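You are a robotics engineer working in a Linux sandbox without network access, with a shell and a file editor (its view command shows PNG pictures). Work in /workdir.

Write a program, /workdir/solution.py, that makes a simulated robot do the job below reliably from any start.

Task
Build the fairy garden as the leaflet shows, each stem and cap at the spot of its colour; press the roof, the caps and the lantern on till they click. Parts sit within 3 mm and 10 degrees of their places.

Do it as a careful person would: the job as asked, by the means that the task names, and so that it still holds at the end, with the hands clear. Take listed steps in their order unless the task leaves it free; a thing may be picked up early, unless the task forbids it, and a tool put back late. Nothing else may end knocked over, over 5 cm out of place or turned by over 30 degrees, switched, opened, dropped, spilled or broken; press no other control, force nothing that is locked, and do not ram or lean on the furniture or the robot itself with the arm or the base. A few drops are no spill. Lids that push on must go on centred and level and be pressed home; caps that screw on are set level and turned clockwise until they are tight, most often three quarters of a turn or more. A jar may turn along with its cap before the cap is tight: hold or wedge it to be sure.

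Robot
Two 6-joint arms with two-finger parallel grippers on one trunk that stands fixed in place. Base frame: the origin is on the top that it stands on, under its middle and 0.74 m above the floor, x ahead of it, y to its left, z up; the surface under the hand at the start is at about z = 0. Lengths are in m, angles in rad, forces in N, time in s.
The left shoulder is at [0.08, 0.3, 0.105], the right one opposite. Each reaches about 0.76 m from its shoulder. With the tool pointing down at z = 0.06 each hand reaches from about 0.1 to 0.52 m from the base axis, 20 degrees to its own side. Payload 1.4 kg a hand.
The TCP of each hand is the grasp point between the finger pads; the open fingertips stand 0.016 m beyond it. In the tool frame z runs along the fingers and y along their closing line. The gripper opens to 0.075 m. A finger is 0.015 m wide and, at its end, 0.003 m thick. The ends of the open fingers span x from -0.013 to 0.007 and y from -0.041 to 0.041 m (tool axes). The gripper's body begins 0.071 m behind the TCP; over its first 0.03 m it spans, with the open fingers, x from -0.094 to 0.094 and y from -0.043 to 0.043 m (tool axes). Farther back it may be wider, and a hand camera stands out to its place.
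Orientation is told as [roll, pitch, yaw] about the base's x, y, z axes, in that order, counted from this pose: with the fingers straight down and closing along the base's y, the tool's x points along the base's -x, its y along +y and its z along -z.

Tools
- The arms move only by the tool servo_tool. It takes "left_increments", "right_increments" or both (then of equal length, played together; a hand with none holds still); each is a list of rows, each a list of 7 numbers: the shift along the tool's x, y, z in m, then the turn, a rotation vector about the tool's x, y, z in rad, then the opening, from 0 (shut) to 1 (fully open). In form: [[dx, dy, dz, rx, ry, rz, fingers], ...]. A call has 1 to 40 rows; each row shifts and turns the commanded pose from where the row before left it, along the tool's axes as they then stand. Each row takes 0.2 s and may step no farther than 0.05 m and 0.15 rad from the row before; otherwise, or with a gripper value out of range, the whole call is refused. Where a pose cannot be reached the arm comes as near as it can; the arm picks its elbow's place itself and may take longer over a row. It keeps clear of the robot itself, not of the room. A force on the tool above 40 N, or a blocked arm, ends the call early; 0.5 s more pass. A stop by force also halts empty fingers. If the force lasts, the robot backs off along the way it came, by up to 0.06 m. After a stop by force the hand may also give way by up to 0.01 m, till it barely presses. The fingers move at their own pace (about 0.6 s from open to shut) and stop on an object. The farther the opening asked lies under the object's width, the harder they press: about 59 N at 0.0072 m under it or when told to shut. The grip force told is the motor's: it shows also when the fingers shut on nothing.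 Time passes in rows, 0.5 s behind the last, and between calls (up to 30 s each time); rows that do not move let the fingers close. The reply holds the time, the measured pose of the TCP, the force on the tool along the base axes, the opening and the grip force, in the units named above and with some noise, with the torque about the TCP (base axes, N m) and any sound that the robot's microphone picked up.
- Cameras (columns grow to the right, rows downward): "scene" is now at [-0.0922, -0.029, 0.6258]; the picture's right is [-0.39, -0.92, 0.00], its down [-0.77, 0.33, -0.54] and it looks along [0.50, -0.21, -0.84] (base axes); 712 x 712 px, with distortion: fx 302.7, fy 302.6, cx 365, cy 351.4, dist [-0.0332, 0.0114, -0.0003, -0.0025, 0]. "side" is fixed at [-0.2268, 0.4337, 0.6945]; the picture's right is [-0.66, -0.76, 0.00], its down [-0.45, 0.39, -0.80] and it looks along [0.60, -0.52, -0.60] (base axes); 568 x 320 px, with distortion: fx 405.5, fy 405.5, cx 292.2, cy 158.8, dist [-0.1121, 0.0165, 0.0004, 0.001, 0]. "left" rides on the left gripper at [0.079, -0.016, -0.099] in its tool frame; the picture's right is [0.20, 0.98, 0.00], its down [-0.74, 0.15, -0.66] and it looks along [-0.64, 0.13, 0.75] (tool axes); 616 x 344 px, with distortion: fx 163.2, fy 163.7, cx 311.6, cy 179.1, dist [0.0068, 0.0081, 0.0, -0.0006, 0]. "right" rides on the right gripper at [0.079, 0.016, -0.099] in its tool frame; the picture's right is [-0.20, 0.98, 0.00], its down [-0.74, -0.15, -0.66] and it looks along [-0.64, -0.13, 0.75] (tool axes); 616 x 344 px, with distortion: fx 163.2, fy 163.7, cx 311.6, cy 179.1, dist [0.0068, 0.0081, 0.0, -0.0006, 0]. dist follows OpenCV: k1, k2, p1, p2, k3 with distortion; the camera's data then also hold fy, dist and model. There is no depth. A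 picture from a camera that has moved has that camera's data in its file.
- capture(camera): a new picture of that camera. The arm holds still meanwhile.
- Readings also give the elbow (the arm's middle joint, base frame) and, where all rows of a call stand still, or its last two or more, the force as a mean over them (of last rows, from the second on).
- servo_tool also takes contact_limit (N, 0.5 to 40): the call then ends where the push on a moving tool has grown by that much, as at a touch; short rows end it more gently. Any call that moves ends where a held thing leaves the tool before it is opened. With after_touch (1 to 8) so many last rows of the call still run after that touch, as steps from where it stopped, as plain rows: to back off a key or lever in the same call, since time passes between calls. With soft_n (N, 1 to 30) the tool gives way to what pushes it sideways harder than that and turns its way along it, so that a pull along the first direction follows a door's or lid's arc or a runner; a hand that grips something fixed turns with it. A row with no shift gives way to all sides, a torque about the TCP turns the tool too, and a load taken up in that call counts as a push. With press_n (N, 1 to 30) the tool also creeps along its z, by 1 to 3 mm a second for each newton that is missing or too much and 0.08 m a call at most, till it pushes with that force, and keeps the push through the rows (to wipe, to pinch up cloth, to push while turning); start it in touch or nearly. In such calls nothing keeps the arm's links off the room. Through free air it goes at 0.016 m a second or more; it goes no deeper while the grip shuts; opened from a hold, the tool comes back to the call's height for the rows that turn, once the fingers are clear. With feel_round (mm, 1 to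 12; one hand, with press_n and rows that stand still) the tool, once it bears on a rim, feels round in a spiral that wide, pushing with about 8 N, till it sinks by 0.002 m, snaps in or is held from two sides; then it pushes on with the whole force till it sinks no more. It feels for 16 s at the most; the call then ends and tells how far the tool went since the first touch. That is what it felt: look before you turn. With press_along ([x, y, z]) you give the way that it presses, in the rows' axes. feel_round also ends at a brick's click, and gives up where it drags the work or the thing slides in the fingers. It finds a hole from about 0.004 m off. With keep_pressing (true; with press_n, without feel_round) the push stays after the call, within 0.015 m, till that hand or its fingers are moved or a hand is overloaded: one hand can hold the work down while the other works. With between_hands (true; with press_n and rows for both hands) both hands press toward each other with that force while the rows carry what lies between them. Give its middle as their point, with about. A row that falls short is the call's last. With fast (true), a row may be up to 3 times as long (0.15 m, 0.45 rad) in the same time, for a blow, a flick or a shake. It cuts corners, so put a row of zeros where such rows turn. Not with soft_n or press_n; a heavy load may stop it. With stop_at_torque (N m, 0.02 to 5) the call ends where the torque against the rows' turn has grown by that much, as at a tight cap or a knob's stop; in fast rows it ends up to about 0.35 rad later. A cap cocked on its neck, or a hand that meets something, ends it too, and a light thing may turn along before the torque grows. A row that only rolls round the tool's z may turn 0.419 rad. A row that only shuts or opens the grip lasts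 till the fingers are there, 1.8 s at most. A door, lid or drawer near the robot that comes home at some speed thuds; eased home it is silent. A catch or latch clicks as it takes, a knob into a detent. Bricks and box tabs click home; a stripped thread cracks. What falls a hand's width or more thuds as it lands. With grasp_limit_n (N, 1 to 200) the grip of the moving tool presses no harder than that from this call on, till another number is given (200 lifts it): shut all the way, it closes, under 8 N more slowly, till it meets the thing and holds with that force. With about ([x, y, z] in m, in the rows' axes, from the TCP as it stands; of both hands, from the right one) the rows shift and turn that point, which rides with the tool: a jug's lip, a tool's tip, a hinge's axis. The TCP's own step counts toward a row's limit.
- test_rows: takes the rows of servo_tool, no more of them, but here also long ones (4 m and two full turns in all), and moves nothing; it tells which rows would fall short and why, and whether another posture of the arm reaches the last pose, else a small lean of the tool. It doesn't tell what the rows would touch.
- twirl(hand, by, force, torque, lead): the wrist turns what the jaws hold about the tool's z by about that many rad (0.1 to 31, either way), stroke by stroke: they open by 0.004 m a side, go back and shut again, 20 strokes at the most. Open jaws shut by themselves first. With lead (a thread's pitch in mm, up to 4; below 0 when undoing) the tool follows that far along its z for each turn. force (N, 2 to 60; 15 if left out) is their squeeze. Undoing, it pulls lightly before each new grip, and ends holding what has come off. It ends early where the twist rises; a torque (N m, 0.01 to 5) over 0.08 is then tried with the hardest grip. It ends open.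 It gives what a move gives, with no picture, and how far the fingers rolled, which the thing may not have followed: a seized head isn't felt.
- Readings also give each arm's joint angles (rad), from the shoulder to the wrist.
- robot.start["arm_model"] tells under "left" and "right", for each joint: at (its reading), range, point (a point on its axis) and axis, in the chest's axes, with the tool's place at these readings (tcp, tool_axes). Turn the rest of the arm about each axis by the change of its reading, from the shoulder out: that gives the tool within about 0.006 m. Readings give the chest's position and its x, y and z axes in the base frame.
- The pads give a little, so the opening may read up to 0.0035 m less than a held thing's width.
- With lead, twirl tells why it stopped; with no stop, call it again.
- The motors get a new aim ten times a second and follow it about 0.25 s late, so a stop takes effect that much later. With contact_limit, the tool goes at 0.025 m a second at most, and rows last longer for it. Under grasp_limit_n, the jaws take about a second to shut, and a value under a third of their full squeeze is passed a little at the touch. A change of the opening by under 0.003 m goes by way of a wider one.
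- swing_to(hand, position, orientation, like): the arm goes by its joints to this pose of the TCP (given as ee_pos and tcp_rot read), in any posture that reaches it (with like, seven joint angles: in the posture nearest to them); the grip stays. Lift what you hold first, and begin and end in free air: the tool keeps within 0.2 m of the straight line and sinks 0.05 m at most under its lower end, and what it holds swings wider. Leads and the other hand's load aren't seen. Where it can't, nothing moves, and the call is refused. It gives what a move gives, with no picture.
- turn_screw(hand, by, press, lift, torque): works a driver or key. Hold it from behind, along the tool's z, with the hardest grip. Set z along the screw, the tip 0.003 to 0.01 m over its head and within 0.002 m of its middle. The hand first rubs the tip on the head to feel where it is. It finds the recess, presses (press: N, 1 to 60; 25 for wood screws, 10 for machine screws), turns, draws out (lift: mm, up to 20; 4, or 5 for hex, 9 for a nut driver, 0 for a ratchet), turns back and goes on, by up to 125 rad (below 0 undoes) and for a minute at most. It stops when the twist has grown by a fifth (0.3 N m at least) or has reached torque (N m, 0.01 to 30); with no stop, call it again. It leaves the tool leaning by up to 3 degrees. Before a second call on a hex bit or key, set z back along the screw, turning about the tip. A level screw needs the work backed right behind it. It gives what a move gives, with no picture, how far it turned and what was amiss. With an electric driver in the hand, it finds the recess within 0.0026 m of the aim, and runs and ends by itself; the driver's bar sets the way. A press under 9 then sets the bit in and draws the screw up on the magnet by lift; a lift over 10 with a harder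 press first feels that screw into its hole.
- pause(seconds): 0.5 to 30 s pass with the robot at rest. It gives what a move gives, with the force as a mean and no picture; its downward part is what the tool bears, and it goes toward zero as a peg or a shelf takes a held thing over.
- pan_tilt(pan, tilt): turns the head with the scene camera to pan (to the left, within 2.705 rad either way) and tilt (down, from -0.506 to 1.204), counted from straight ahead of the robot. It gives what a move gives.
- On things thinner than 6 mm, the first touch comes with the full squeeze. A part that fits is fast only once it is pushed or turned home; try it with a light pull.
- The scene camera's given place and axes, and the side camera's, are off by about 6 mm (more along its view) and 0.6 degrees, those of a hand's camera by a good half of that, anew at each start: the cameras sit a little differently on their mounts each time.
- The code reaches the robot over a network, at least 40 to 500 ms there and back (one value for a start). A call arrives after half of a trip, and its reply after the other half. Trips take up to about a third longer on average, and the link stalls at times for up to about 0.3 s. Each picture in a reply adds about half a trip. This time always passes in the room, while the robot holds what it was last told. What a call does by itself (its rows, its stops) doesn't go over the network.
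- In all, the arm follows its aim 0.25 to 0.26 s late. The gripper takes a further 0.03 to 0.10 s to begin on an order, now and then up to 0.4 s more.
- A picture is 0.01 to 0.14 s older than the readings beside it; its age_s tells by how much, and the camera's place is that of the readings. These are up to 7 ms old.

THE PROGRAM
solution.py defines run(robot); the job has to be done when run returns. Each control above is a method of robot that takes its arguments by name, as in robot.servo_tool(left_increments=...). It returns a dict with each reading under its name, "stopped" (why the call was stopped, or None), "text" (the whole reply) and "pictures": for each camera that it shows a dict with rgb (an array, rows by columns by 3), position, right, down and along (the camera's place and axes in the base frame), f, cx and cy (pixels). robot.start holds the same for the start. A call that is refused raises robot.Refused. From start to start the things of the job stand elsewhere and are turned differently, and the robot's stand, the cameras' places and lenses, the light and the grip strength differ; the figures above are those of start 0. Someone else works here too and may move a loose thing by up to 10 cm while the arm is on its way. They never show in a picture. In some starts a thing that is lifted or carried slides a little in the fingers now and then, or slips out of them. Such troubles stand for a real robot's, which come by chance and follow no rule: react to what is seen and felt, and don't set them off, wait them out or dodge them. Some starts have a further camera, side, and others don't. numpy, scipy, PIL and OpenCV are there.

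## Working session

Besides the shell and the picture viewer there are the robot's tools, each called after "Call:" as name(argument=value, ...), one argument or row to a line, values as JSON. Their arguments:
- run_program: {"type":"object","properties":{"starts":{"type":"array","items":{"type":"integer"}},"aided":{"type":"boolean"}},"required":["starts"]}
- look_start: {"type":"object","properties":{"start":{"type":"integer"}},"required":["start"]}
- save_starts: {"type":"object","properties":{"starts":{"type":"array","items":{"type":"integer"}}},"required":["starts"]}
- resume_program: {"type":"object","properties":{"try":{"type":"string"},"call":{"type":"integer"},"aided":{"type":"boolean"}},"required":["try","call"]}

Start 0 reads:
clock: 0.0
left_ee_pos: [0.3982, 0.2926, 0.1132]
left_tcp_rot: [-0.016, 0.007, 0.002]
left_contact_force: [-0.9, 0.1, 0.4]
left_moment: [-0.02, -0.05, 0.04]
left_opening: 0.075
left_grasp_force: 0.0
left_joint angles: [0.012, 0.436, 0.0, 1.339, 1.372, 1.555, 0.014]
left_elbow: [0.1921, 0.2981, 0.3442]
right_ee_pos: [0.3978, -0.2938, 0.1219]
right_tcp_rot: [0.014, 0.018, -0.009]
right_contact_force: [-0.3, 0.4, -0.6]
right_moment: [0.05, -0.01, -0.01]
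right_opening: 0.075
right_grasp_force: 0.1
right_joint angles: [0.009, 0.449, 0.0, 1.288, 1.421, 1.557, 0.017]
right_elbow: [0.1951, -0.2989, 0.3429]
chest position: [-0.0001, -0.0, 0.105]
chest axes: [[1.0, 0.0, 0.0], [0.0, 1.0, 0.0], [0.0, 0.0, 1.0]]
head pan, tilt: [-0.405, 0.997]
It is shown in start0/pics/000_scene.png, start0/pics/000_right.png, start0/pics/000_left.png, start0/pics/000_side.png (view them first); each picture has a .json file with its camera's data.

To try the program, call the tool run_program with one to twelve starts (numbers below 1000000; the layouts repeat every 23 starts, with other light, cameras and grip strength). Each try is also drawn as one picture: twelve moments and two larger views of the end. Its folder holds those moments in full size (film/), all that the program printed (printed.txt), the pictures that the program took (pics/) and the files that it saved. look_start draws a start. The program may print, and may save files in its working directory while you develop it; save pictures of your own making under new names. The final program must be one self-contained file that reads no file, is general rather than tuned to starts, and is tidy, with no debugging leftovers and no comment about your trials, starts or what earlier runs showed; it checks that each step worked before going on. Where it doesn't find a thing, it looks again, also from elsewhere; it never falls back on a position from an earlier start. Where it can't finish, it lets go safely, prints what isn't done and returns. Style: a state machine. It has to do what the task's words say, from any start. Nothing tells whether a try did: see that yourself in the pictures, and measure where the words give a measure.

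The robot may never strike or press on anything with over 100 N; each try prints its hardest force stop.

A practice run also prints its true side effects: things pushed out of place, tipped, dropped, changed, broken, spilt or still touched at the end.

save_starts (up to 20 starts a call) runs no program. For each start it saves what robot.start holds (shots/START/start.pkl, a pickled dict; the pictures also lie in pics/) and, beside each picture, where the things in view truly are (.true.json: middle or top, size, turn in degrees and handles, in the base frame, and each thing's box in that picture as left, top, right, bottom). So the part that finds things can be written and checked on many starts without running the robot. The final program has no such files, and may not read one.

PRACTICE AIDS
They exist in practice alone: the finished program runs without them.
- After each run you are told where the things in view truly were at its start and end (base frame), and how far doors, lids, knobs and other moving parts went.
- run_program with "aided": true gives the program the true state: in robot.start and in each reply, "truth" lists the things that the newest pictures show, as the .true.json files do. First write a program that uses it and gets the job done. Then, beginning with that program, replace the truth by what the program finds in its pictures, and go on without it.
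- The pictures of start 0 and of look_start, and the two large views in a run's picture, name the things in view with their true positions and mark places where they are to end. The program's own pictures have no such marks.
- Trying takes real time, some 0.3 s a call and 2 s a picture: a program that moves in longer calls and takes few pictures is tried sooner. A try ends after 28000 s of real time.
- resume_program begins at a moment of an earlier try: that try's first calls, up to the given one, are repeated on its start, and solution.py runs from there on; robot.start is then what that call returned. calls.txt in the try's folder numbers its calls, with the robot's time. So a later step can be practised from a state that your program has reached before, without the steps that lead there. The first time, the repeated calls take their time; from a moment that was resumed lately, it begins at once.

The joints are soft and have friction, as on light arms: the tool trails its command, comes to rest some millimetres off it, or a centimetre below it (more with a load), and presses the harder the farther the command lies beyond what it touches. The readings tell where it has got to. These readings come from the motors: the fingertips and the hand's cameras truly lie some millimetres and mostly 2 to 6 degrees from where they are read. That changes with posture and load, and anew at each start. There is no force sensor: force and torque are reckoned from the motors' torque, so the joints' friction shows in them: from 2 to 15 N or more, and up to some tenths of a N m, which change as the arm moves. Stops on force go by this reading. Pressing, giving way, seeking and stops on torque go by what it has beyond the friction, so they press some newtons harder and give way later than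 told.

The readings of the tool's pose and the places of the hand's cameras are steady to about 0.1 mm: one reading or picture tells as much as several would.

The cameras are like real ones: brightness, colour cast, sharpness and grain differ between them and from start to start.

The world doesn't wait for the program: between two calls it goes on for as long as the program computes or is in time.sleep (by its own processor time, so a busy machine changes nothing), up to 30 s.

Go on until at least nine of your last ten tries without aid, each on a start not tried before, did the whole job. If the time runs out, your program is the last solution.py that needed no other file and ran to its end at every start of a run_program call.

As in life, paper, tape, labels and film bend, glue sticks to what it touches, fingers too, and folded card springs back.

```bash
cd /workdir && ls -laR . | head -50 && cat start0/pics/*.json; nproc; free -g; python3 -c "import cv2, numpy, scipy; print(cv2.__version__, numpy.__version__, scipy.__version__)"
```

```text
.:
total 16
drwxr-xr-x  4 agent agent 4096 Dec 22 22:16 .
drwxr-xr-x 22 root  root  4096 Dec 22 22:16 ..
drwxr-xr-x  2 agent agent 4096 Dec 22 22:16 pics
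drwxr-xr-x  3 agent agent 4096 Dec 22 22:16 start0

./pics:
total 8
drwxr-xr-x 2 agent agent 4096 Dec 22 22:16 .
drwxr-xr-x 4 agent agent 4096 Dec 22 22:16 ..

./start0:
total 12
drwxr-xr-x 3 agent agent 4096 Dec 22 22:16 .
drwxr-xr-x 4 agent agent 4096 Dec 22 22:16 ..
drwxr-xr-x 2 agent agent 4096 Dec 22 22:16 pics

./start0/pics:
total 1504
drwxr-xr-x 2 agent agent   4096 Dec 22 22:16 .
drwxr-xr-x 3 agent agent   4096 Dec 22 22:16 ..
-rw-r--r-- 1 agent agent    272 Jan  1  1970 000_left.json
-rw-r--r-- 1 agent agent 281954 Jan  1  1970 000_left.png
-rw-r--r-- 1 agent agent    274 Jan  1  1970 000_right.json
-rw-r--r-- 1 agent agent 307708 Jan  1  1970 000_right.png
-rw-r--r-- 1 agent agent    278 Jan  1  1970 000_scene.json
-rw-r--r-- 1 agent agent 616792 Jan  1  1970 000_scene.png
-rw-r--r-- 1 agent agent    276 Jan  1  1970 000_side.json
-rw-r--r-- 1 agent agent 301774 Jan  1  1970 000_side.png
{"position": [0.3199, 0.2784, 0.213], "right": [-0.2068, 0.9782, -0.0153], "down": [0.7431, 0.1672, 0.648], "along": [0.6365, 0.1226, -0.7615], "f": 163.2, "cx": 311.6, "cy": 179.1, "fy": 163.7, "dist": [0.0068, 0.0081, 0.0, -0.0006, 0], "model": "radial", "age_s": 0.033}{"position": [0.3209, -0.2779, 0.2238], "right": [0.2105, 0.9776, 0.0091], "down": [0.7493, -0.1673, 0.6409], "along": [0.628, -0.1281, -0.7676], "f": 163.2, "cx": 311.6, "cy": 179.1, "fy": 163.7, "dist": [0.0068, 0.0081, 0.0, -0.0006, 0], "model": "radial", "age_s": 0.052}{"position": [-0.0922, -0.029, 0.6258], "right": [-0.3936, -0.9193, 0.0], "down": [-0.7722, 0.3306, -0.5426], "along": [0.4988, -0.2136, -0.84], "f": 302.7, "cx": 365.0, "cy": 351.4, "fy": 302.6, "dist": [-0.0332, 0.0114, -0.0003, -0.0025, 0], "model": "radial", "age_s": 0.039}{"position": [-0.2268, 0.4337, 0.6945], "right": [-0.655, -0.7556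, 0.0], "down": [-0.4528, 0.3925, -0.8006], "along": [0.6049, -0.5244, -0.5992], "f": 405.5, "cx": 292.2, "cy": 158.8, "fy": 405.5, "dist": [-0.1121, 0.0165, 0.0004, 0.001, 0], "model": "radial", "age_s": 0.129}2
               total        used        free      shared  buff/cache   available
Mem:               3           0           3           0           0           3
Swap:              0           0           0
4.12.0 2.3.5 1.16.1
```

View /workdir/start0/pics/000_scene.png

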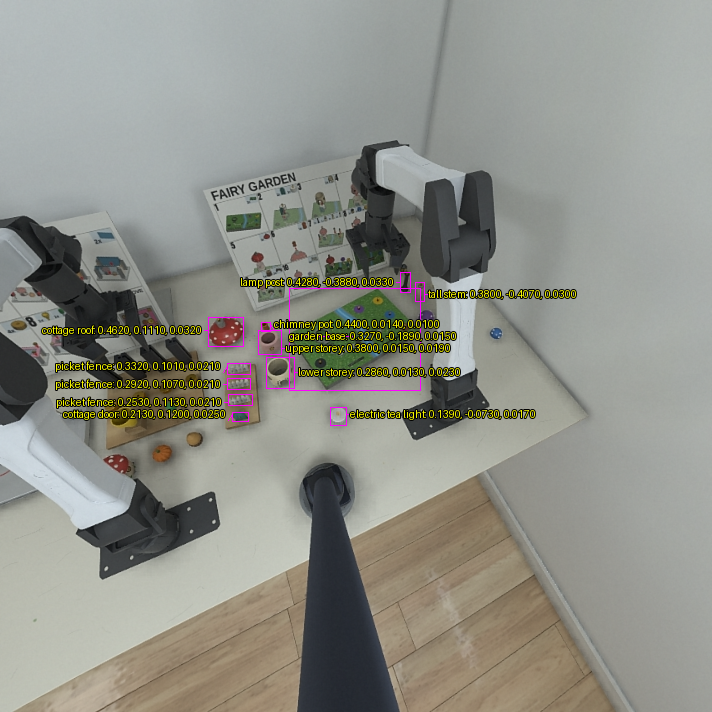

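View /workdir/start0/pics/000_right.png

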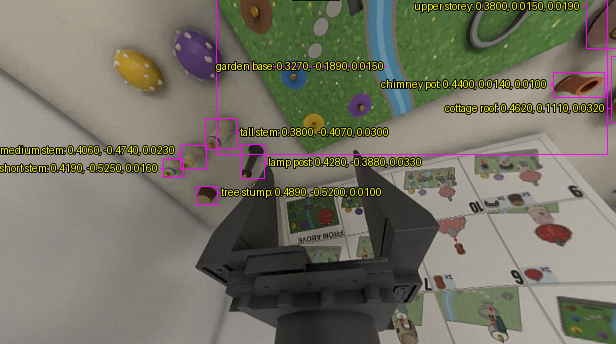

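View /workdir/start0/pics/000_left.png

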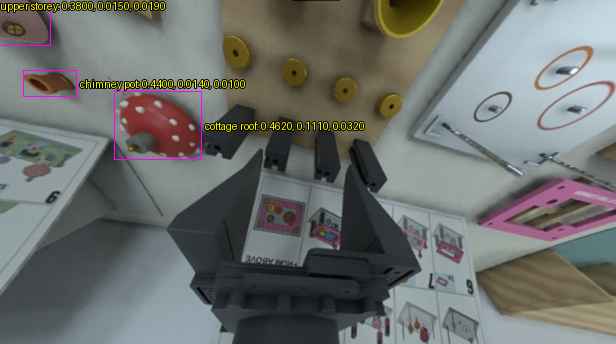

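View /workdir/start0/pics/000_side.png

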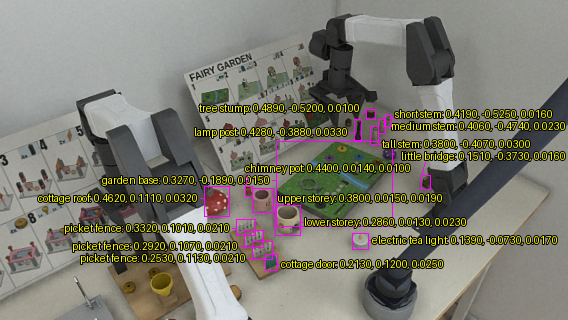

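Call:
save_starts(
  starts=[0,1,2,3,4,5,6,7,8,9,10,11],
)

```text
shots/0: start.pkl, pics/000_scene.true.json, pics/000_right.true.json, pics/000_left.true.json, pics/000_side.true.json
shots/1: start.pkl, pics/000_scene.true.json, pics/000_right.true.json, pics/000_left.true.json, pics/000_side.true.json
shots/2: start.pkl, pics/000_scene.true.json, pics/000_right.true.json, pics/000_left.true.json, pics/000_side.true.json
shots/3: start.pkl, pics/000_scene.true.json, pics/000_right.true.json, pics/000_left.true.json, pics/000_side.true.json
shots/4: start.pkl, pics/000_scene.true.json, pics/000_right.true.json, pics/000_left.true.json, pics/000_side.true.json
shots/5: start.pkl, pics/000_scene.true.json, pics/000_right.true.json, pics/000_left.true.json, pics/000_side.true.json
shots/6: start.pkl, pics/000_scene.true.json, pics/000_right.true.json, pics/000_left.true.json, pics/000_side.true.json
shots/7: start.pkl, pics/000_scene.true.json, pics/000_right.true.json, pics/000_left.true.json, pics/000_side.true.json
shots/8: start.pkl, pics/000_scene.true.json, pics/000_right.true.json, pics/000_left.true.json, pics/000_side.true.json
shots/9: start.pkl, pics/000_scene.true.json, pics/000_right.true.json, pics/000_left.true.json, pics/000_side.true.json
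shots/10: start.pkl, pics/000_scene.true.json, pics/000_right.true.json, pics/000_left.true.json, pics/000_side.true.json
shots/11: start.pkl, pics/000_scene.true.json, pics/000_right.true.json, pics/000_left.true.json, pics/000_side.true.json
```

Call:
look_start(
  start=1,
)

```text
clock: 0.0
left_ee_pos: [0.3994, 0.2935, 0.1128]
left_tcp_rot: [-0.014, 0.005, 0.009]
left_contact_force: [0.0, 0.1, 0.3]
left_moment: [0.0, -0.01, 0.03]
left_opening: 0.075
left_grasp_force: 0.0
left_joint angles: [0.01, 0.44, 0.0, 1.335, 1.37, 1.557, 0.019]
left_elbow: [0.1918, 0.2992, 0.3441]
right_ee_pos: [0.1571, -0.5377, 0.1219]
right_tcp_rot: [0.007, 0.016, -0.016]
right_contact_force: [-0.5, 1.2, 0.5]
right_moment: [0.0, 0.02, 0.02]
right_opening: 0.075
right_grasp_force: 0.1
right_joint angles: [-1.03, 0.031, 0.0, 1.808, 1.316, 1.581, -1.014]
right_elbow: [0.0751, -0.3241, 0.369]
chest position: [-0.0001, -0.0002, 0.105]
chest axes: [[1.0, 0.0, 0.0], [0.0, 1.0, 0.0], [0.0, 0.0, 1.0]]
head pan, tilt: [-0.506, 0.848]
pictures: runs/002_start1/pics/000_scene.png, runs/002_start1/pics/000_right.png, runs/002_start1/pics/000_left.png, runs/002_start1/pics/000_side.png
```

```bash
cd /workdir && cat shots/0/pics/000_scene.true.json; echo; echo; cat shots/0/pics/000_side.true.json; echo; python3 -c "
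import pickle
d=pickle.load(open('shots/0/start.pkl','rb'))
for k,v in d.items():
    if k=='pictures':
        for c,p in v.items(): print(c,{a:(b if a!='rgb' else b.shape) for a,b in p.items()})
    else: print(k,repr(v))
"
```

```text
{"time_s": 0.0, "things": [{"name": "garden base", "centre": [0.327, -0.189, 0.015], "size": [0.28, 0.18, 0.03], "yaw": -78.0, "tilt": 0, "foot_top_z": [0.0, 0.03], "box": [289, 288, 420, 390]}, {"name": "electric tea light", "centre": [0.139, -0.073, 0.017], "size": [0.034, 0.034, 0.033], "yaw": -102.0, "tilt": 0, "foot_top_z": [0.0, 0.033], "box": [330, 407, 346, 425]}, {"name": "lower storey", "centre": [0.286, 0.013, 0.023], "size": [0.055, 0.055, 0.046], "yaw": -90.0, "tilt": 0, "foot_top_z": [0.0, 0.046], "box": [266, 357, 294, 388]}, {"name": "upper storey", "centre": [0.38, 0.015, 0.019], "size": [0.051, 0.052, 0.037], "yaw": -90.0, "tilt": 0, "foot_top_z": [0.0, 0.037], "box": [258, 330, 281, 354]}, {"name": "chimney pot", "centre": [0.44, 0.014, 0.01], "size": [0.017, 0.017, 0.02], "yaw": -62.0, "tilt": 0, "foot_top_z": [0.0, 0.02], "box": [261, 322, 270, 331]}, {"name": "cottage door", "centre": [0.213, 0.12, 0.025], "size": [0.024, 0.005, 0.039], "yaw": -99.0, "tilt": 0, "foot_top_z": [0.005, 0.044], "box": [232, 412, 248, 421]}, {"name": "picket fence", "centre": [0.253, 0.113, 0.021], "size": [0.044, 0.005, 0.031], "yaw": -99.0, "tilt": 0, "foot_top_z": [0.005, 0.036], "box": [228, 394, 252, 405]}, {"name": "picket fence", "centre": [0.292, 0.107, 0.021], "size": [0.044, 0.005, 0.031], "yaw": -99.0, "tilt": 0, "foot_top_z": [0.005, 0.036], "box": [227, 378, 250, 389]}, {"name": "picket fence", "centre": [0.332, 0.101, 0.021], "size": [0.044, 0.005, 0.031], "yaw": -99.0, "tilt": 0, "foot_top_z": [0.005, 0.036], "box": [227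, 363, 250, 374]}, {"name": "tall stem", "centre": [0.38, -0.407, 0.03], "size": [0.022, 0.022, 0.059], "yaw": -107.0, "tilt": 0, "foot_top_z": [0.0, 0.059], "box": [415, 282, 424, 301]}, {"name": "medium stem", "centre": [0.406, -0.474, 0.023], "size": [0.022, 0.022, 0.045], "yaw": -66.0, "tilt": 0, "foot_top_z": [0.0, 0.045]}, {"name": "short stem", "centre": [0.419, -0.525, 0.016], "size": [0.022, 0.022, 0.031], "yaw": -106.0, "tilt": 0, "foot_top_z": [0.0, 0.031]}, {"name": "lamp post", "centre": [0.428, -0.388, 0.033], "size": [0.023, 0.023, 0.065], "yaw": -85.0, "tilt": 0, "foot_top_z": [0.0, 0.065], "box": [400, 272, 410, 292]}, {"name": "tree stump", "centre": [0.489, -0.52, 0.01], "size": [0.03, 0.029, 0.02], "yaw": -89.0, "tilt": 0, "foot_top_z": [0.0, 0.02]}, {"name": "little bridge", "centre": [0.151, -0.373, 0.016], "size": [0.056, 0.02, 0.031], "yaw": -98.0, "tilt": 0, "foot_top_z": [0.0, 0.031]}, {"name": "cottage roof", "centre": [0.462, 0.111, 0.032], "size": [0.086, 0.082, 0.064], "yaw": -76.0, "tilt": 0, "foot_top_z": [0.0, 0.064], "box": [208, 317, 243, 346]}]}

{"time_s": 0.0, "things": [{"name": "garden base", "centre": [0.327, -0.189, 0.015], "size": [0.28, 0.18, 0.03], "yaw": -78.0, "tilt": 0, "foot_top_z": [0.0, 0.03], "box": [276, 141, 392, 226]}, {"name": "electric tea light", "centre": [0.139, -0.073, 0.017], "size": [0.034, 0.034, 0.033], "yaw": -102.0, "tilt": 0, "foot_top_z": [0.0, 0.033], "box": [352, 233, 368, 249]}, {"name": "lower storey", "centre": [0.286, 0.013, 0.023], "size": [0.055, 0.055, 0.046], "yaw": -90.0, "tilt": 0, "foot_top_z": [0.0, 0.046], "box": [275, 205, 300, 235]}, {"name": "upper storey", "centre": [0.38, 0.015, 0.019], "size": [0.051, 0.052, 0.037], "yaw": -90.0, "tilt": 0, "foot_top_z": [0.0, 0.037], "box": [252, 188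, 273, 212]}, {"name": "chimney pot", "centre": [0.44, 0.014, 0.01], "size": [0.017, 0.017, 0.02], "yaw": -62.0, "tilt": 0, "foot_top_z": [0.0, 0.02], "box": [245, 186, 252, 196]}, {"name": "cottage door", "centre": [0.213, 0.12, 0.025], "size": [0.024, 0.005, 0.039], "yaw": -99.0, "tilt": 0, "foot_top_z": [0.005, 0.044], "box": [265, 254, 277, 270]}, {"name": "picket fence", "centre": [0.253, 0.113, 0.021], "size": [0.044, 0.005, 0.031], "yaw": -99.0, "tilt": 0, "foot_top_z": [0.005, 0.036], "box": [252, 241, 272, 259]}, {"name": "picket fence", "centre": [0.292, 0.107, 0.021], "size": [0.044, 0.005, 0.031], "yaw": -99.0, "tilt": 0, "foot_top_z": [0.005, 0.036], "box": [244, 230, 263, 247]}, {"name": "picket fence", "centre": [0.332, 0.101, 0.021], "size": [0.044, 0.005, 0.031], "yaw": -99.0, "tilt": 0, "foot_top_z": [0.005, 0.036], "box": [236, 219, 255, 235]}, {"name": "tall stem", "centre": [0.38, -0.407, 0.03], "size": [0.022, 0.022, 0.059], "yaw": -107.0, "tilt": 0, "foot_top_z": [0.0, 0.059], "box": [370, 126, 378, 144]}, {"name": "medium stem", "centre": [0.406, -0.474, 0.023], "size": [0.022, 0.022, 0.045], "yaw": -66.0, "tilt": 0, "foot_top_z": [0.0, 0.045], "box": [378, 119, 385, 133]}, {"name": "short stem", "centre": [0.419, -0.525, 0.016], "size": [0.022, 0.022, 0.031], "yaw": -106.0, "tilt": 0, "foot_top_z": [0.0, 0.031], "box": [384, 115, 391, 126]}, {"name": "lamp post", "centre": [0.428, -0.388, 0.033], "size": [0.023, 0.023, 0.065], "yaw": -85.0, "tilt": 0, "foot_top_z": [0.0, 0.065], "box": [354, 119, 361, 140]}, {"name": "tree stump", "centre": [0.489, -0.52, 0.01], "size": [0.03, 0.029, 0.02], "yaw": -89.0, "tilt": 0, "foot_top_z": [0.0, 0.02], "box": [366, 109, 375, 119]}, {"name": "little bridge", "centre": [0.151, -0.373, 0.016], "size": [0.056,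 0.02, 0.031], "yaw": -98.0, "tilt": 0, "foot_top_z": [0.0, 0.031], "box": [421, 175, 430, 189]}, {"name": "cottage roof", "centre": [0.462, 0.111, 0.032], "size": [0.086, 0.082, 0.064], "yaw": -76.0, "tilt": 0, "foot_top_z": [0.0, 0.064], "box": [204, 186, 229, 216]}]}
stopped None
text 'clock: 0.0\nleft_ee_pos: [0.3982, 0.2926, 0.1132]\nleft_tcp_rot: [-0.016, 0.007, 0.002]\nleft_contact_force: [-0.9, 0.1, 0.4]\nleft_moment: [-0.02, -0.05, 0.04]\nleft_opening: 0.075\nleft_grasp_force: 0.0\nleft_joint angles: [0.012, 0.436, 0.0, 1.339, 1.372, 1.555, 0.014]\nleft_elbow: [0.1921, 0.2981, 0.3442]\nright_ee_pos: [0.3978, -0.2938, 0.1219]\nright_tcp_rot: [0.014, 0.018, -0.009]\nright_contact_force: [-0.3, 0.4, -0.6]\nright_moment: [0.05, -0.01, -0.01]\nright_opening: 0.075\nright_grasp_force: 0.1\nright_joint angles: [0.009, 0.449, 0.0, 1.288, 1.421, 1.557, 0.017]\nright_elbow: [0.1951, -0.2989, 0.3429]\nchest position: [-0.0001, -0.0, 0.105]\nchest axes: [[1.0, 0.0, 0.0], [0.0, 1.0, 0.0], [0.0, 0.0, 1.0]]\nhead pan, tilt: [-0.405, 0.997]'
clock 0.0
left_ee_pos [0.3982, 0.2926, 0.1132]
left_tcp_rot [-0.016, 0.007, 0.002]
left_contact_force [-0.9, 0.1, 0.4]
left_moment [-0.02, -0.05, 0.04]
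left_opening 0.075
left_grasp_force 0.0
left_joint angles [0.012, 0.436, 0.0, 1.339, 1.372, 1.555, 0.014]
left_elbow [0.1921, 0.2981, 0.3442]
right_ee_pos [0.3978, -0.2938, 0.1219]
right_tcp_rot [0.014, 0.018, -0.009]
right_contact_force [-0.3, 0.4, -0.6]
right_moment [0.05, -0.01, -0.01]
right_opening 0.075
right_grasp_force 0.1
right_joint angles [0.009, 0.449, 0.0, 1.288, 1.421, 1.557, 0.017]
right_elbow [0.1951, -0.2989, 0.3429]
chest position [-0.0001, -0.0, 0.105]
chest axes [[1.0, 0.0, 0.0], [0.0, 1.0, 0.0], [0.0, 0.0, 1.0]]
head pan, tilt [-0.405, 0.997]
scene {'position': array([-0.0922, -0.029 ,  0.6258]), 'right': array([-0.3936, -0.9193,  0.    ]), 'down': array([-0.7722,  0.3306, -0.5426]), 'along': array([ 0.4988, -0.2136, -0.84  ]), 'f': 302.7, 'cx': 365.0, 'cy': 351.4, 'fy': 302.6, 'dist': array([-0.0332,  0.0114, -0.0003, -0.0025,  0.    ]), 'model': 'radial', 'age_s': 0.039, 'rgb': (712, 712, 3)}
right {'position': array([ 0.3209, -0.2779,  0.2238]), 'right': array([0.2105, 0.9776, 0.0091]), 'down': array([ 0.7493, -0.1673,  0.6409]), 'along': array([ 0.628 , -0.1281, -0.7676]), 'f': 163.2, 'cx': 311.6, 'cy': 179.1, 'fy': 163.7, 'dist': array([ 0.0068,  0.0081,  0.    , -0.0006,  0.    ]), 'model': 'radial', 'age_s': 0.052, 'rgb': (344, 616, 3)}
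left {'position': array([0.3199, 0.2784, 0.213 ]), 'right': array([-0.2068,  0.9782, -0.0153]), 'down': array([0.7431, 0.1672, 0.648 ]), 'along': array([ 0.6365,  0.1226, -0.7615]), 'f': 163.2, 'cx': 311.6, 'cy': 179.1, 'fy': 163.7, 'dist': array([ 0.0068,  0.0081,  0.    , -0.0006,  0.    ]), 'model': 'radial', 'age_s': 0.033, 'rgb': (344, 616, 3)}
side {'position': array([-0.2268,  0.4337,  0.6945]), 'right': array([-0.655 , -0.7556,  0.    ]), 'down': array([-0.4528,  0.3925, -0.8006]), 'along': array([ 0.6049, -0.5244, -0.5992]), 'f': 405.5, 'cx': 292.2, 'cy': 158.8, 'fy': 405.5, 'dist': array([-0.1121,  0.0165,  0.0004,  0.001 ,  0.    ]), 'model': 'radial', 'age_s': 0.129, 'rgb': (320, 568, 3)}
arm_model {'left': {'at': [0.01187, 0.43686, 0.0, 1.33919, 1.37183, 1.55422, 0.01431], 'range': [[-2.58309, 3.01942], [-1.53589, 2.05949], [0.0, 0.0], [0.03491, 3.05433], [-1.53589, 1.53589], [0.03491, 3.10669], [-2.05949, 2.05949]], 'point': [[0.06, 0.3, -0.0409], [0.08, 0.2997, 0.0], [0.08, 0.2997, 0.0], [0.1917, 0.2984, 0.2393], [0.4437, 0.2954, 0.2481], [0.4828, 0.295, 0.1738], [0.443, 0.2949, 0.1388]], 'axis': [[0.0, 0.0, -1.0], [0.0118, 0.9999, 0.0], [0.0, 0.0, 0.0], [0.0118, 0.9999, 0.0], [0.0118, 0.9999, 0.0], [0.9999, -0.0118, -0.0064], [0.0066, 0.0165, 0.9998]], 'slides': [False, False, False, False, False, False, False], 'tcp': [0.3982, 0.2926, 0.0081], 'tool_axes': [[-1.0, -0.0026, 0.0066], [-0.0027, 0.9999, -0.0165], [-0.0066, -0.0165, -0.9998]]}, 'right': {'at': [0.0089, 0.44907, 0.0, 1.28823, 1.4214, 1.55666, 0.0178], 'range': [[-2.58309, 3.01942], [-1.53589, 2.05949], [0.0, 0.0], [0.03491, 3.05433], [-1.53589, 1.53589], [0.03491, 3.10669], [-2.05949, 2.05949]], 'point': [[0.06, -0.3, -0.0409], [0.08, -0.2998, 0.0], [0.08, -0.2998, 0.0], [0.1946, -0.2988, 0.2379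], [0.4461, -0.2965, 0.2565], [0.4844, -0.2962, 0.1818], [0.4443, -0.2961, 0.1472]], 'axis': [[0.0, 0.0, 1.0], [-0.0089, 1.0, 0.0], [0.0, 0.0, 0.0], [-0.0089, 1.0, 0.0], [-0.0089, 1.0, 0.0], [-0.9998, -0.0089, 0.0171], [-0.0172, 0.014, -0.9998]], 'slides': [False, False, False, False, False, False, False], 'tcp': [0.398, -0.2938, 0.017], 'tool_axes': [[-0.9998, 0.0089, 0.0173], [0.0092, 0.9999, 0.0138], [-0.0172, 0.014, -0.9998]]}}
```

View /workdir/runs/002_start1/pics/000_scene.png

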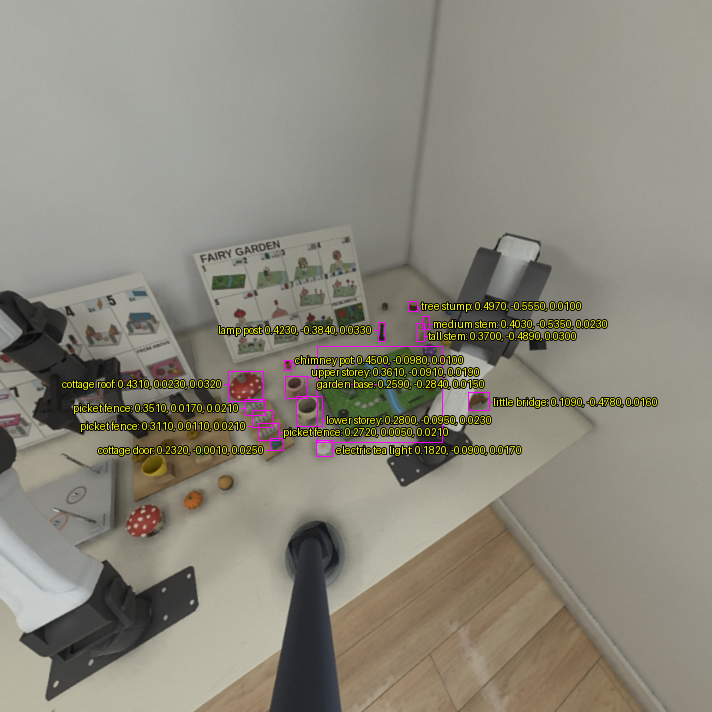

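View /workdir/runs/002_start1/pics/000_side.png

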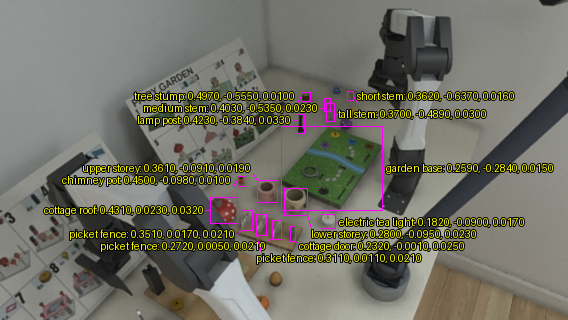

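Call:
save_starts(
  starts=[12,13,14,15,16,17,18,19,20,21,22],
)

```text
shots/12: start.pkl, pics/000_scene.true.json, pics/000_right.true.json, pics/000_left.true.json, pics/000_side.true.json
shots/13: start.pkl, pics/000_scene.true.json, pics/000_right.true.json, pics/000_left.true.json, pics/000_side.true.json
shots/14: start.pkl, pics/000_scene.true.json, pics/000_right.true.json, pics/000_left.true.json, pics/000_side.true.json
shots/15: start.pkl, pics/000_scene.true.json, pics/000_right.true.json, pics/000_left.true.json, pics/000_side.true.json
shots/16: start.pkl, pics/000_scene.true.json, pics/000_right.true.json, pics/000_left.true.json, pics/000_side.true.json
shots/17: start.pkl, pics/000_scene.true.json, pics/000_right.true.json, pics/000_left.true.json, pics/000_side.true.json
shots/18: start.pkl, pics/000_scene.true.json, pics/000_right.true.json, pics/000_left.true.json, pics/000_side.true.json
shots/19: start.pkl, pics/000_scene.true.json, pics/000_right.true.json, pics/000_left.true.json, pics/000_side.true.json
shots/20: start.pkl, pics/000_scene.true.json, pics/000_right.true.json, pics/000_left.true.json, pics/000_side.true.json
shots/21: start.pkl, pics/000_scene.true.json, pics/000_right.true.json, pics/000_left.true.json, pics/000_side.true.json
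shots/22: start.pkl, pics/000_scene.true.json, pics/000_right.true.json, pics/000_left.true.json, pics/000_side.true.json
```

```bash
cd /workdir && mkdir -p dev && cat > dev/tab.py <<'E'
import json,glob,pickle,collections
import numpy as np
T=collections.defaultdict(list)
for s in range(23):
    seen={}
    for f in glob.glob(f'shots/{s}/pics/*.true.json'):
        for t in json.load(open(f))['things']:
            seen[(t['name'],tuple(t['centre']))]=t
    for (n,c),t in seen.items(): T[n].append((s,c,t['yaw'],t['size'],{k:v for k,v in t.items() if k not in('name','centre','yaw','size','box','tilt','foot_top_z')}))
    d=pickle.load(open(f'shots/{s}/start.pkl','rb'))
    print(s,d['left_ee_pos'],d['right_ee_pos'],d['head pan, tilt'],d['chest position'],{c:(p['rgb'].shape[:2],p['f'],p['model']) for c,p in d['pictures'].items()})
for n,l in T.items():
    print(n)
    for x in sorted(l,key=lambda x:x[0]): print('   ',x)
E
python3 dev/tab.py > dev/tab.txt; head -23 dev/tab.txt; grep -v '^ ' dev/tab.txt | tail -n +24; grep -A23 'garden base' dev/tab.txt
```

```text
0 [0.3982, 0.2926, 0.1132] [0.3978, -0.2938, 0.1219] [-0.405, 0.997] [-0.0001, -0.0, 0.105] {'scene': ((712, 712), 302.7, 'radial'), 'right': ((344, 616), 163.2, 'radial'), 'left': ((344, 616), 163.2, 'radial'), 'side': ((320, 568), 405.5, 'radial')}
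1 [0.3994, 0.2935, 0.1128] [0.1571, -0.5377, 0.1219] [-0.506, 0.848] [-0.0001, -0.0002, 0.105] {'scene': ((712, 712), 290.4, 'radial'), 'right': ((344, 616), 163.2, 'radial'), 'left': ((344, 616), 163.2, 'radial'), 'side': ((320, 568), 401.3, 'radial')}
2 [0.3975, 0.2934, 0.1182] [0.159, -0.5386, 0.1252] [-0.541, 0.942] [-0.0, -0.0001, 0.105] {'scene': ((712, 712), 323.6, 'radial'), 'right': ((344, 616), 163.2, 'radial'), 'left': ((344, 616), 163.2, 'radial'), 'side': ((320, 568), 405.5, 'radial')}
3 [0.3946, 0.2938, 0.1142] [0.399, -0.2945, 0.1214] [-0.264, 1.143] [0.0, 0.0, 0.1049] {'scene': ((712, 712), 286.3, 'radial'), 'right': ((344, 616), 163.2, 'radial'), 'left': ((344, 616), 163.2, 'radial'), 'side': ((320, 568), 340.7, 'radial')}
4 [0.3975, 0.293, 0.1127] [0.158, -0.5383, 0.1219] [-0.496, 1.011] [0.0, -0.0001, 0.1048] {'scene': ((712, 712), 293.7, 'radial'), 'right': ((344, 616), 163.2, 'radial'), 'left': ((344, 616), 163.2, 'radial'), 'side': ((320, 568), 405.5, 'radial')}
5 [0.3977, 0.2937, 0.1073] [0.3983, -0.2935, 0.1215] [-0.403, 0.967] [-0.0, -0.0001, 0.1051] {'scene': ((712, 712), 340.2, 'radial'), 'right': ((344, 616), 163.2, 'radial'), 'left': ((344, 616), 163.2, 'radial'), 'side': ((320, 568), 398.5, 'radial')}
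6 [0.3982, 0.2933, 0.1123] [0.3992, -0.2936, 0.1214] [-0.197, 1.107] [0.0, 0.0, 0.1052] {'scene': ((712, 712), 344.7, 'radial'), 'right': ((344, 616), 163.2, 'radial'), 'left': ((344, 616), 163.2, 'radial'), 'side': ((320, 568), 405.5, 'radial')}
7 [0.398, 0.2932, 0.1133] [0.1861, -0.6289, 0.1166] [-0.457, 1.061] [0.0, 0.0001, 0.105] {'scene': ((712, 712), 375.7, 'radial'), 'right': ((344, 616), 163.2, 'radial'), 'left': ((344, 616), 163.2, 'radial'), 'side': ((320, 568), 398.5, 'radial')}
8 [0.3979, 0.2933, 0.1125] [0.1573, -0.5376, 0.1221] [-0.408, 1.096] [-0.0, 0.0001, 0.1053] {'scene': ((712, 712), 344.8, 'radial'), 'right': ((344, 616), 163.2, 'radial'), 'left': ((344, 616), 163.2, 'radial'), 'side': ((320, 568), 383.0, 'radial')}
9 [0.398, 0.2933, 0.1129] [0.3989, -0.2935, 0.1218] [-0.56, 0.84] [0.0, 0.0, 0.1049] {'scene': ((712, 712), 312.9, 'radial'), 'right': ((344, 616), 163.2, 'radial'), 'left': ((344, 616), 163.2, 'radial'), 'side': ((320, 568), 405.5, 'radial')}
10 [0.3975, 0.2938, 0.1155] [0.1574, -0.5382, 0.1226] [-0.483, 0.887] [0.0001, -0.0001, 0.1048] {'scene': ((712, 712), 344.2, 'radial'), 'right': ((344, 616), 163.2, 'radial'), 'left': ((344, 616), 163.2, 'radial'), 'side': ((320, 568), 405.5, 'radial')}
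11 [0.3976, 0.2935, 0.1047] [0.1858, -0.6265, 0.1174] [-0.504, 0.937] [0.0001, -0.0001, 0.1049] {'scene': ((712, 712), 357.2, 'radial'), 'right': ((344, 616), 163.2, 'radial'), 'left': ((344, 616), 163.2, 'radial'), 'side': ((320, 568), 384.3, 'radial')}
12 [0.3973, 0.2934, 0.1122] [0.1575, -0.5378, 0.1219] [-0.469, 1.07] [-0.0001, 0.0, 0.1049] {'scene': ((712, 712), 335.7, 'radial'), 'right': ((344, 616), 163.2, 'radial'), 'left': ((344, 616), 163.2, 'radial'), 'side': ((320, 568), 399.4, 'radial')}
13 [0.3976, 0.2931, 0.1131] [0.399, -0.293, 0.1213] [-0.569, 0.963] [-0.0001, -0.0001, 0.1049] {'scene': ((712, 712), 384.8, 'radial'), 'right': ((344, 616), 163.2, 'radial'), 'left': ((344, 616), 163.2, 'radial'), 'side': ((320, 568), 405.5, 'radial')}
14 [0.398, 0.2942, 0.1141] [0.3978, -0.2937, 0.1225] [-0.41, 0.993] [0.0001, 0.0001, 0.105] {'scene': ((712, 712), 377.6, 'radial'), 'right': ((344, 616), 163.2, 'radial'), 'left': ((344, 616), 163.2, 'radial'), 'side': ((320, 568), 405.5, 'radial')}
15 [0.3981, 0.2935, 0.113] [0.1577, -0.5383, 0.1218] [-0.555, 1.054] [-0.0, 0.0, 0.105] {'scene': ((712, 712), 302.9, 'radial'), 'right': ((344, 616), 163.2, 'radial'), 'left': ((344, 616), 163.2, 'radial'), 'side': ((320, 568), 405.5, 'radial')}
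16 [0.3979, 0.2936, 0.1137] [0.1571, -0.538, 0.1222] [-0.375, 1.056] [-0.0, 0.0002, 0.1051] {'scene': ((712, 712), 278.0, 'radial'), 'right': ((344, 616), 163.2, 'radial'), 'left': ((344, 616), 163.2, 'radial'), 'side': ((320, 568), 381.2, 'radial')}
17 [0.3974, 0.293, 0.113] [0.3989, -0.294, 0.1216] [-0.71, 0.808] [0.0001, -0.0, 0.1048] {'scene': ((712, 712), 286.6, 'radial'), 'right': ((344, 616), 163.2, 'radial'), 'left': ((344, 616), 163.2, 'radial'), 'side': ((320, 568), 405.5, 'radial')}
18 [0.3984, 0.2929, 0.1127] [0.3985, -0.2942, 0.1209] [-0.532, 0.887] [0.0001, 0.0, 0.1049] {'scene': ((712, 712), 332.6, 'radial'), 'right': ((344, 616), 163.2, 'radial'), 'left': ((344, 616), 163.2, 'radial'), 'side': ((320, 568), 405.5, 'radial')}
19 [0.398, 0.294, 0.1129] [0.158, -0.5376, 0.1216] [-0.447, 0.972] [-0.0002, -0.0, 0.105] {'scene': ((712, 712), 371.6, 'radial'), 'right': ((344, 616), 163.2, 'radial'), 'left': ((344, 616), 163.2, 'radial'), 'side': ((320, 568), 405.5, 'radial')}
20 [0.3974, 0.2942, 0.1117] [0.1575, -0.5389, 0.1216] [-0.508, 1.026] [-0.0, 0.0, 0.1049] {'scene': ((712, 712), 350.4, 'radial'), 'right': ((344, 616), 163.2, 'radial'), 'left': ((344, 616), 163.2, 'radial'), 'side': ((320, 568), 405.5, 'radial')}
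21 [0.3973, 0.294, 0.1137] [0.3972, -0.293, 0.1214] [-0.325, 0.904] [-0.0, -0.0, 0.1051] {'scene': ((712, 712), 389.0, 'radial'), 'right': ((344, 616), 163.2, 'radial'), 'left': ((344, 616), 163.2, 'radial'), 'side': ((320, 568), 405.5, 'radial')}
22 [0.3995, 0.2944, 0.1132] [0.1568, -0.5378, 0.1218] [-0.466, 0.986] [0.0001, -0.0, 0.105] {'scene': ((712, 712), 306.3, 'radial'), 'right': ((344, 616), 163.2, 'radial'), 'left': ((344, 616), 163.2, 'radial'), 'side': ((320, 568), 405.5, 'radial')}
garden base
electric tea light
lower storey
upper storey
chimney pot
cottage door
picket fence
tall stem
medium stem
short stem
lamp post
tree stump
little bridge
cottage roof
toadstool cap
garden base
    (0, (0.327, -0.189, 0.015), -78.0, [0.28, 0.18, 0.03], {})
    (1, (0.259, -0.284, 0.015), -91.0, [0.28, 0.18, 0.03], {})
    (2, (0.293, -0.344, 0.015), -86.0, [0.28, 0.18, 0.03], {})
    (3, (0.307, -0.083, 0.015), -83.0, [0.28, 0.18, 0.03], {})
    (4, (0.347, -0.288, 0.015), -91.0, [0.28, 0.18, 0.03], {})
    (5, (0.346, -0.195, 0.015), -79.0, [0.28, 0.18, 0.03], {})
    (6, (0.288, -0.086, 0.015), -89.0, [0.28, 0.18, 0.03], {})
    (7, (0.259, -0.336, 0.015), -93.0, [0.28, 0.18, 0.03], {})
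    (8, (0.296, -0.247, 0.015), -84.0, [0.28, 0.18, 0.03], {})
    (9, (0.335, -0.39, 0.015), -90.0, [0.28, 0.18, 0.03], {})
    (10, (0.267, -0.284, 0.015), -93.0, [0.28, 0.18, 0.03], {})
    (11, (0.273, -0.338, 0.015), -94.0, [0.28, 0.18, 0.03], {})
    (12, (0.293, -0.29, 0.015), -99.0, [0.28, 0.18, 0.03], {})
    (13, (0.319, -0.384, 0.015), -82.0, [0.28, 0.18, 0.03], {})
    (14, (0.342, -0.19, 0.015), -77.0, [0.28, 0.18, 0.03], {})
    (15, (0.293, -0.286, 0.015), -91.0, [0.28, 0.18, 0.03], {})
    (16, (0.342, -0.291, 0.015), -98.0, [0.28, 0.18, 0.03], {})
    (17, (0.305, -0.383, 0.015), -96.0, [0.28, 0.18, 0.03], {})
    (18, (0.331, -0.382, 0.015), -85.0, [0.28, 0.18, 0.03], {})
    (19, (0.331, -0.288, 0.015), -106.0, [0.28, 0.18, 0.03], {})
    (20, (0.325, -0.294, 0.015), -92.0, [0.28, 0.18, 0.03], {})
    (21, (0.339, -0.179, 0.015), -83.0, [0.28, 0.18, 0.03], {})
    (22, (0.271, -0.294, 0.015), -96.0, [0.28, 0.18, 0.03], {})
```

```bash
cd /workdir && python3 - <<'E'
import re,collections
import numpy as np
exec(open('dev/tab.py').read().split("for n,l in T.items()")[0].replace("    print(s,d","    0 and print(s,d"))
for n,l in T.items():
    c=np.array([x[1] for x in l]); y=np.array([x[2] for x in l])
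    print(n,len(l),'x',c[:,0].min(),c[:,0].max(),'y',c[:,1].min(),c[:,1].max(),'yaw',y.min(),y.max(),set(tuple(x[3]) for x in l), set(str(x[4]) for x in l))
for x in T['toadstool cap']: print(x)
E
cat > dev/mont.py <<'E'
import pickle,cv2,numpy as np,sys
def topview(p,z=0.01,res=0.001,xr=(-0.05,0.65),yr=(-0.85,0.45)):
    xs=np.arange(xr[1],xr[0],-res); ys=np.arange(yr[1],yr[0],-res)
    X,Y=np.meshgrid(xs,ys,indexing='ij')
    P=np.stack([X,Y,np.full_like(X,z)],-1)-p['position']
    R=np.array([p['right'],p['down'],p['along']])
    c=P@R.T
    x=c[...,0]/c[...,2];y=c[...,1]/c[...,2]
    k1,k2,p1,p2,k3=p['dist'];r2=x*x+y*y
    s=1+k1*r2+k2*r2*r2+k3*r2**3
    u=(x*s+2*p1*x*y+p2*(r2+2*x*x))*p['f']+p['cx'];v=(y*s+p1*(r2+2*y*y)+2*p2*x*y)*p['fy']+p['cy']
    u[c[...,2]<0.01]=-10
    return cv2.remap(p['rgb'],u.astype('f4'),v.astype('f4'),cv2.INTER_CUBIC)
if __name__=='__main__':
  for k in range(4):
    ims=[]
    for s in range(6*k,6*k+6):
        d=pickle.load(open(f'shots/{s%23}/start.pkl','rb'))
        im=topview(d['pictures']['scene'],res=0.0014).copy()
        cv2.putText(im,str(s),(10,40),0,1.2,(255,0,0),2)
        ims.append(im)
    m=np.vstack([np.hstack(ims[i:i+2]) for i in (0,2,4)])
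    cv2.imwrite(f'dev/m{k}.png',m[...,::-1])
E
python3 dev/mont.py
```

```text
garden base 23 x 0.259 0.347 y -0.39 -0.083 yaw -106.0 -77.0 {(0.28, 0.18, 0.03)} {'{}'}
electric tea light 23 x 0.08 0.225 y -0.323 0.094 yaw -126.0 -55.0 {(0.034, 0.034, 0.033)} {'{}'}
lower storey 23 x 0.239 0.31 y -0.187 0.122 yaw -123.0 -56.0 {(0.055, 0.055, 0.046)} {'{}'}
upper storey 23 x 0.316 0.468 y -0.265 0.14 yaw -115.0 -75.0 {(0.051, 0.052, 0.037)} {'{}'}
chimney pot 23 x 0.356 0.523 y -0.235 0.13 yaw -122.0 -62.0 {(0.017, 0.017, 0.02)} {'{}'}
cottage door 23 x 0.087 0.232 y -0.097 0.212 yaw -104.0 -71.0 {(0.024, 0.005, 0.039)} {'{}'}
picket fence 69 x 0.125 0.351 y -0.101 0.218 yaw -104.0 -71.0 {(0.044, 0.005, 0.031)} {'{}'}
tall stem 23 x 0.249 0.476 y -0.588 -0.198 yaw -127.0 -53.0 {(0.022, 0.022, 0.059)} {'{}'}
medium stem 23 x 0.261 0.466 y -0.689 -0.32 yaw -123.0 -60.0 {(0.022, 0.022, 0.045)} {'{}'}
short stem 23 x 0.25 0.508 y -0.709 -0.431 yaw -129.0 -58.0 {(0.022, 0.022, 0.031)} {'{}'}
lamp post 23 x 0.363 0.501 y -0.616 -0.271 yaw -126.0 -58.0 {(0.023, 0.023, 0.065)} {'{}'}
tree stump 23 x 0.413 0.581 y -0.734 -0.422 yaw -127.0 -54.0 {(0.03, 0.029, 0.02)} {'{}'}
little bridge 22 x 0.066 0.33 y -0.639 -0.355 yaw -115.0 -62.0 {(0.056, 0.02, 0.031)} {'{}'}
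cottage roof 23 x 0.352 0.545 y -0.104 0.224 yaw -111.0 -66.0 {(0.086, 0.082, 0.064)} {'{}'}
toadstool cap 1 x 0.272 0.272 y -0.393 -0.393 yaw -84.0 -84.0 {(0.042, 0.04, 0.023)} {'{}'}
(14, (0.272, -0.393, 0.012), -84.0, [0.042, 0.04, 0.023], {})
```

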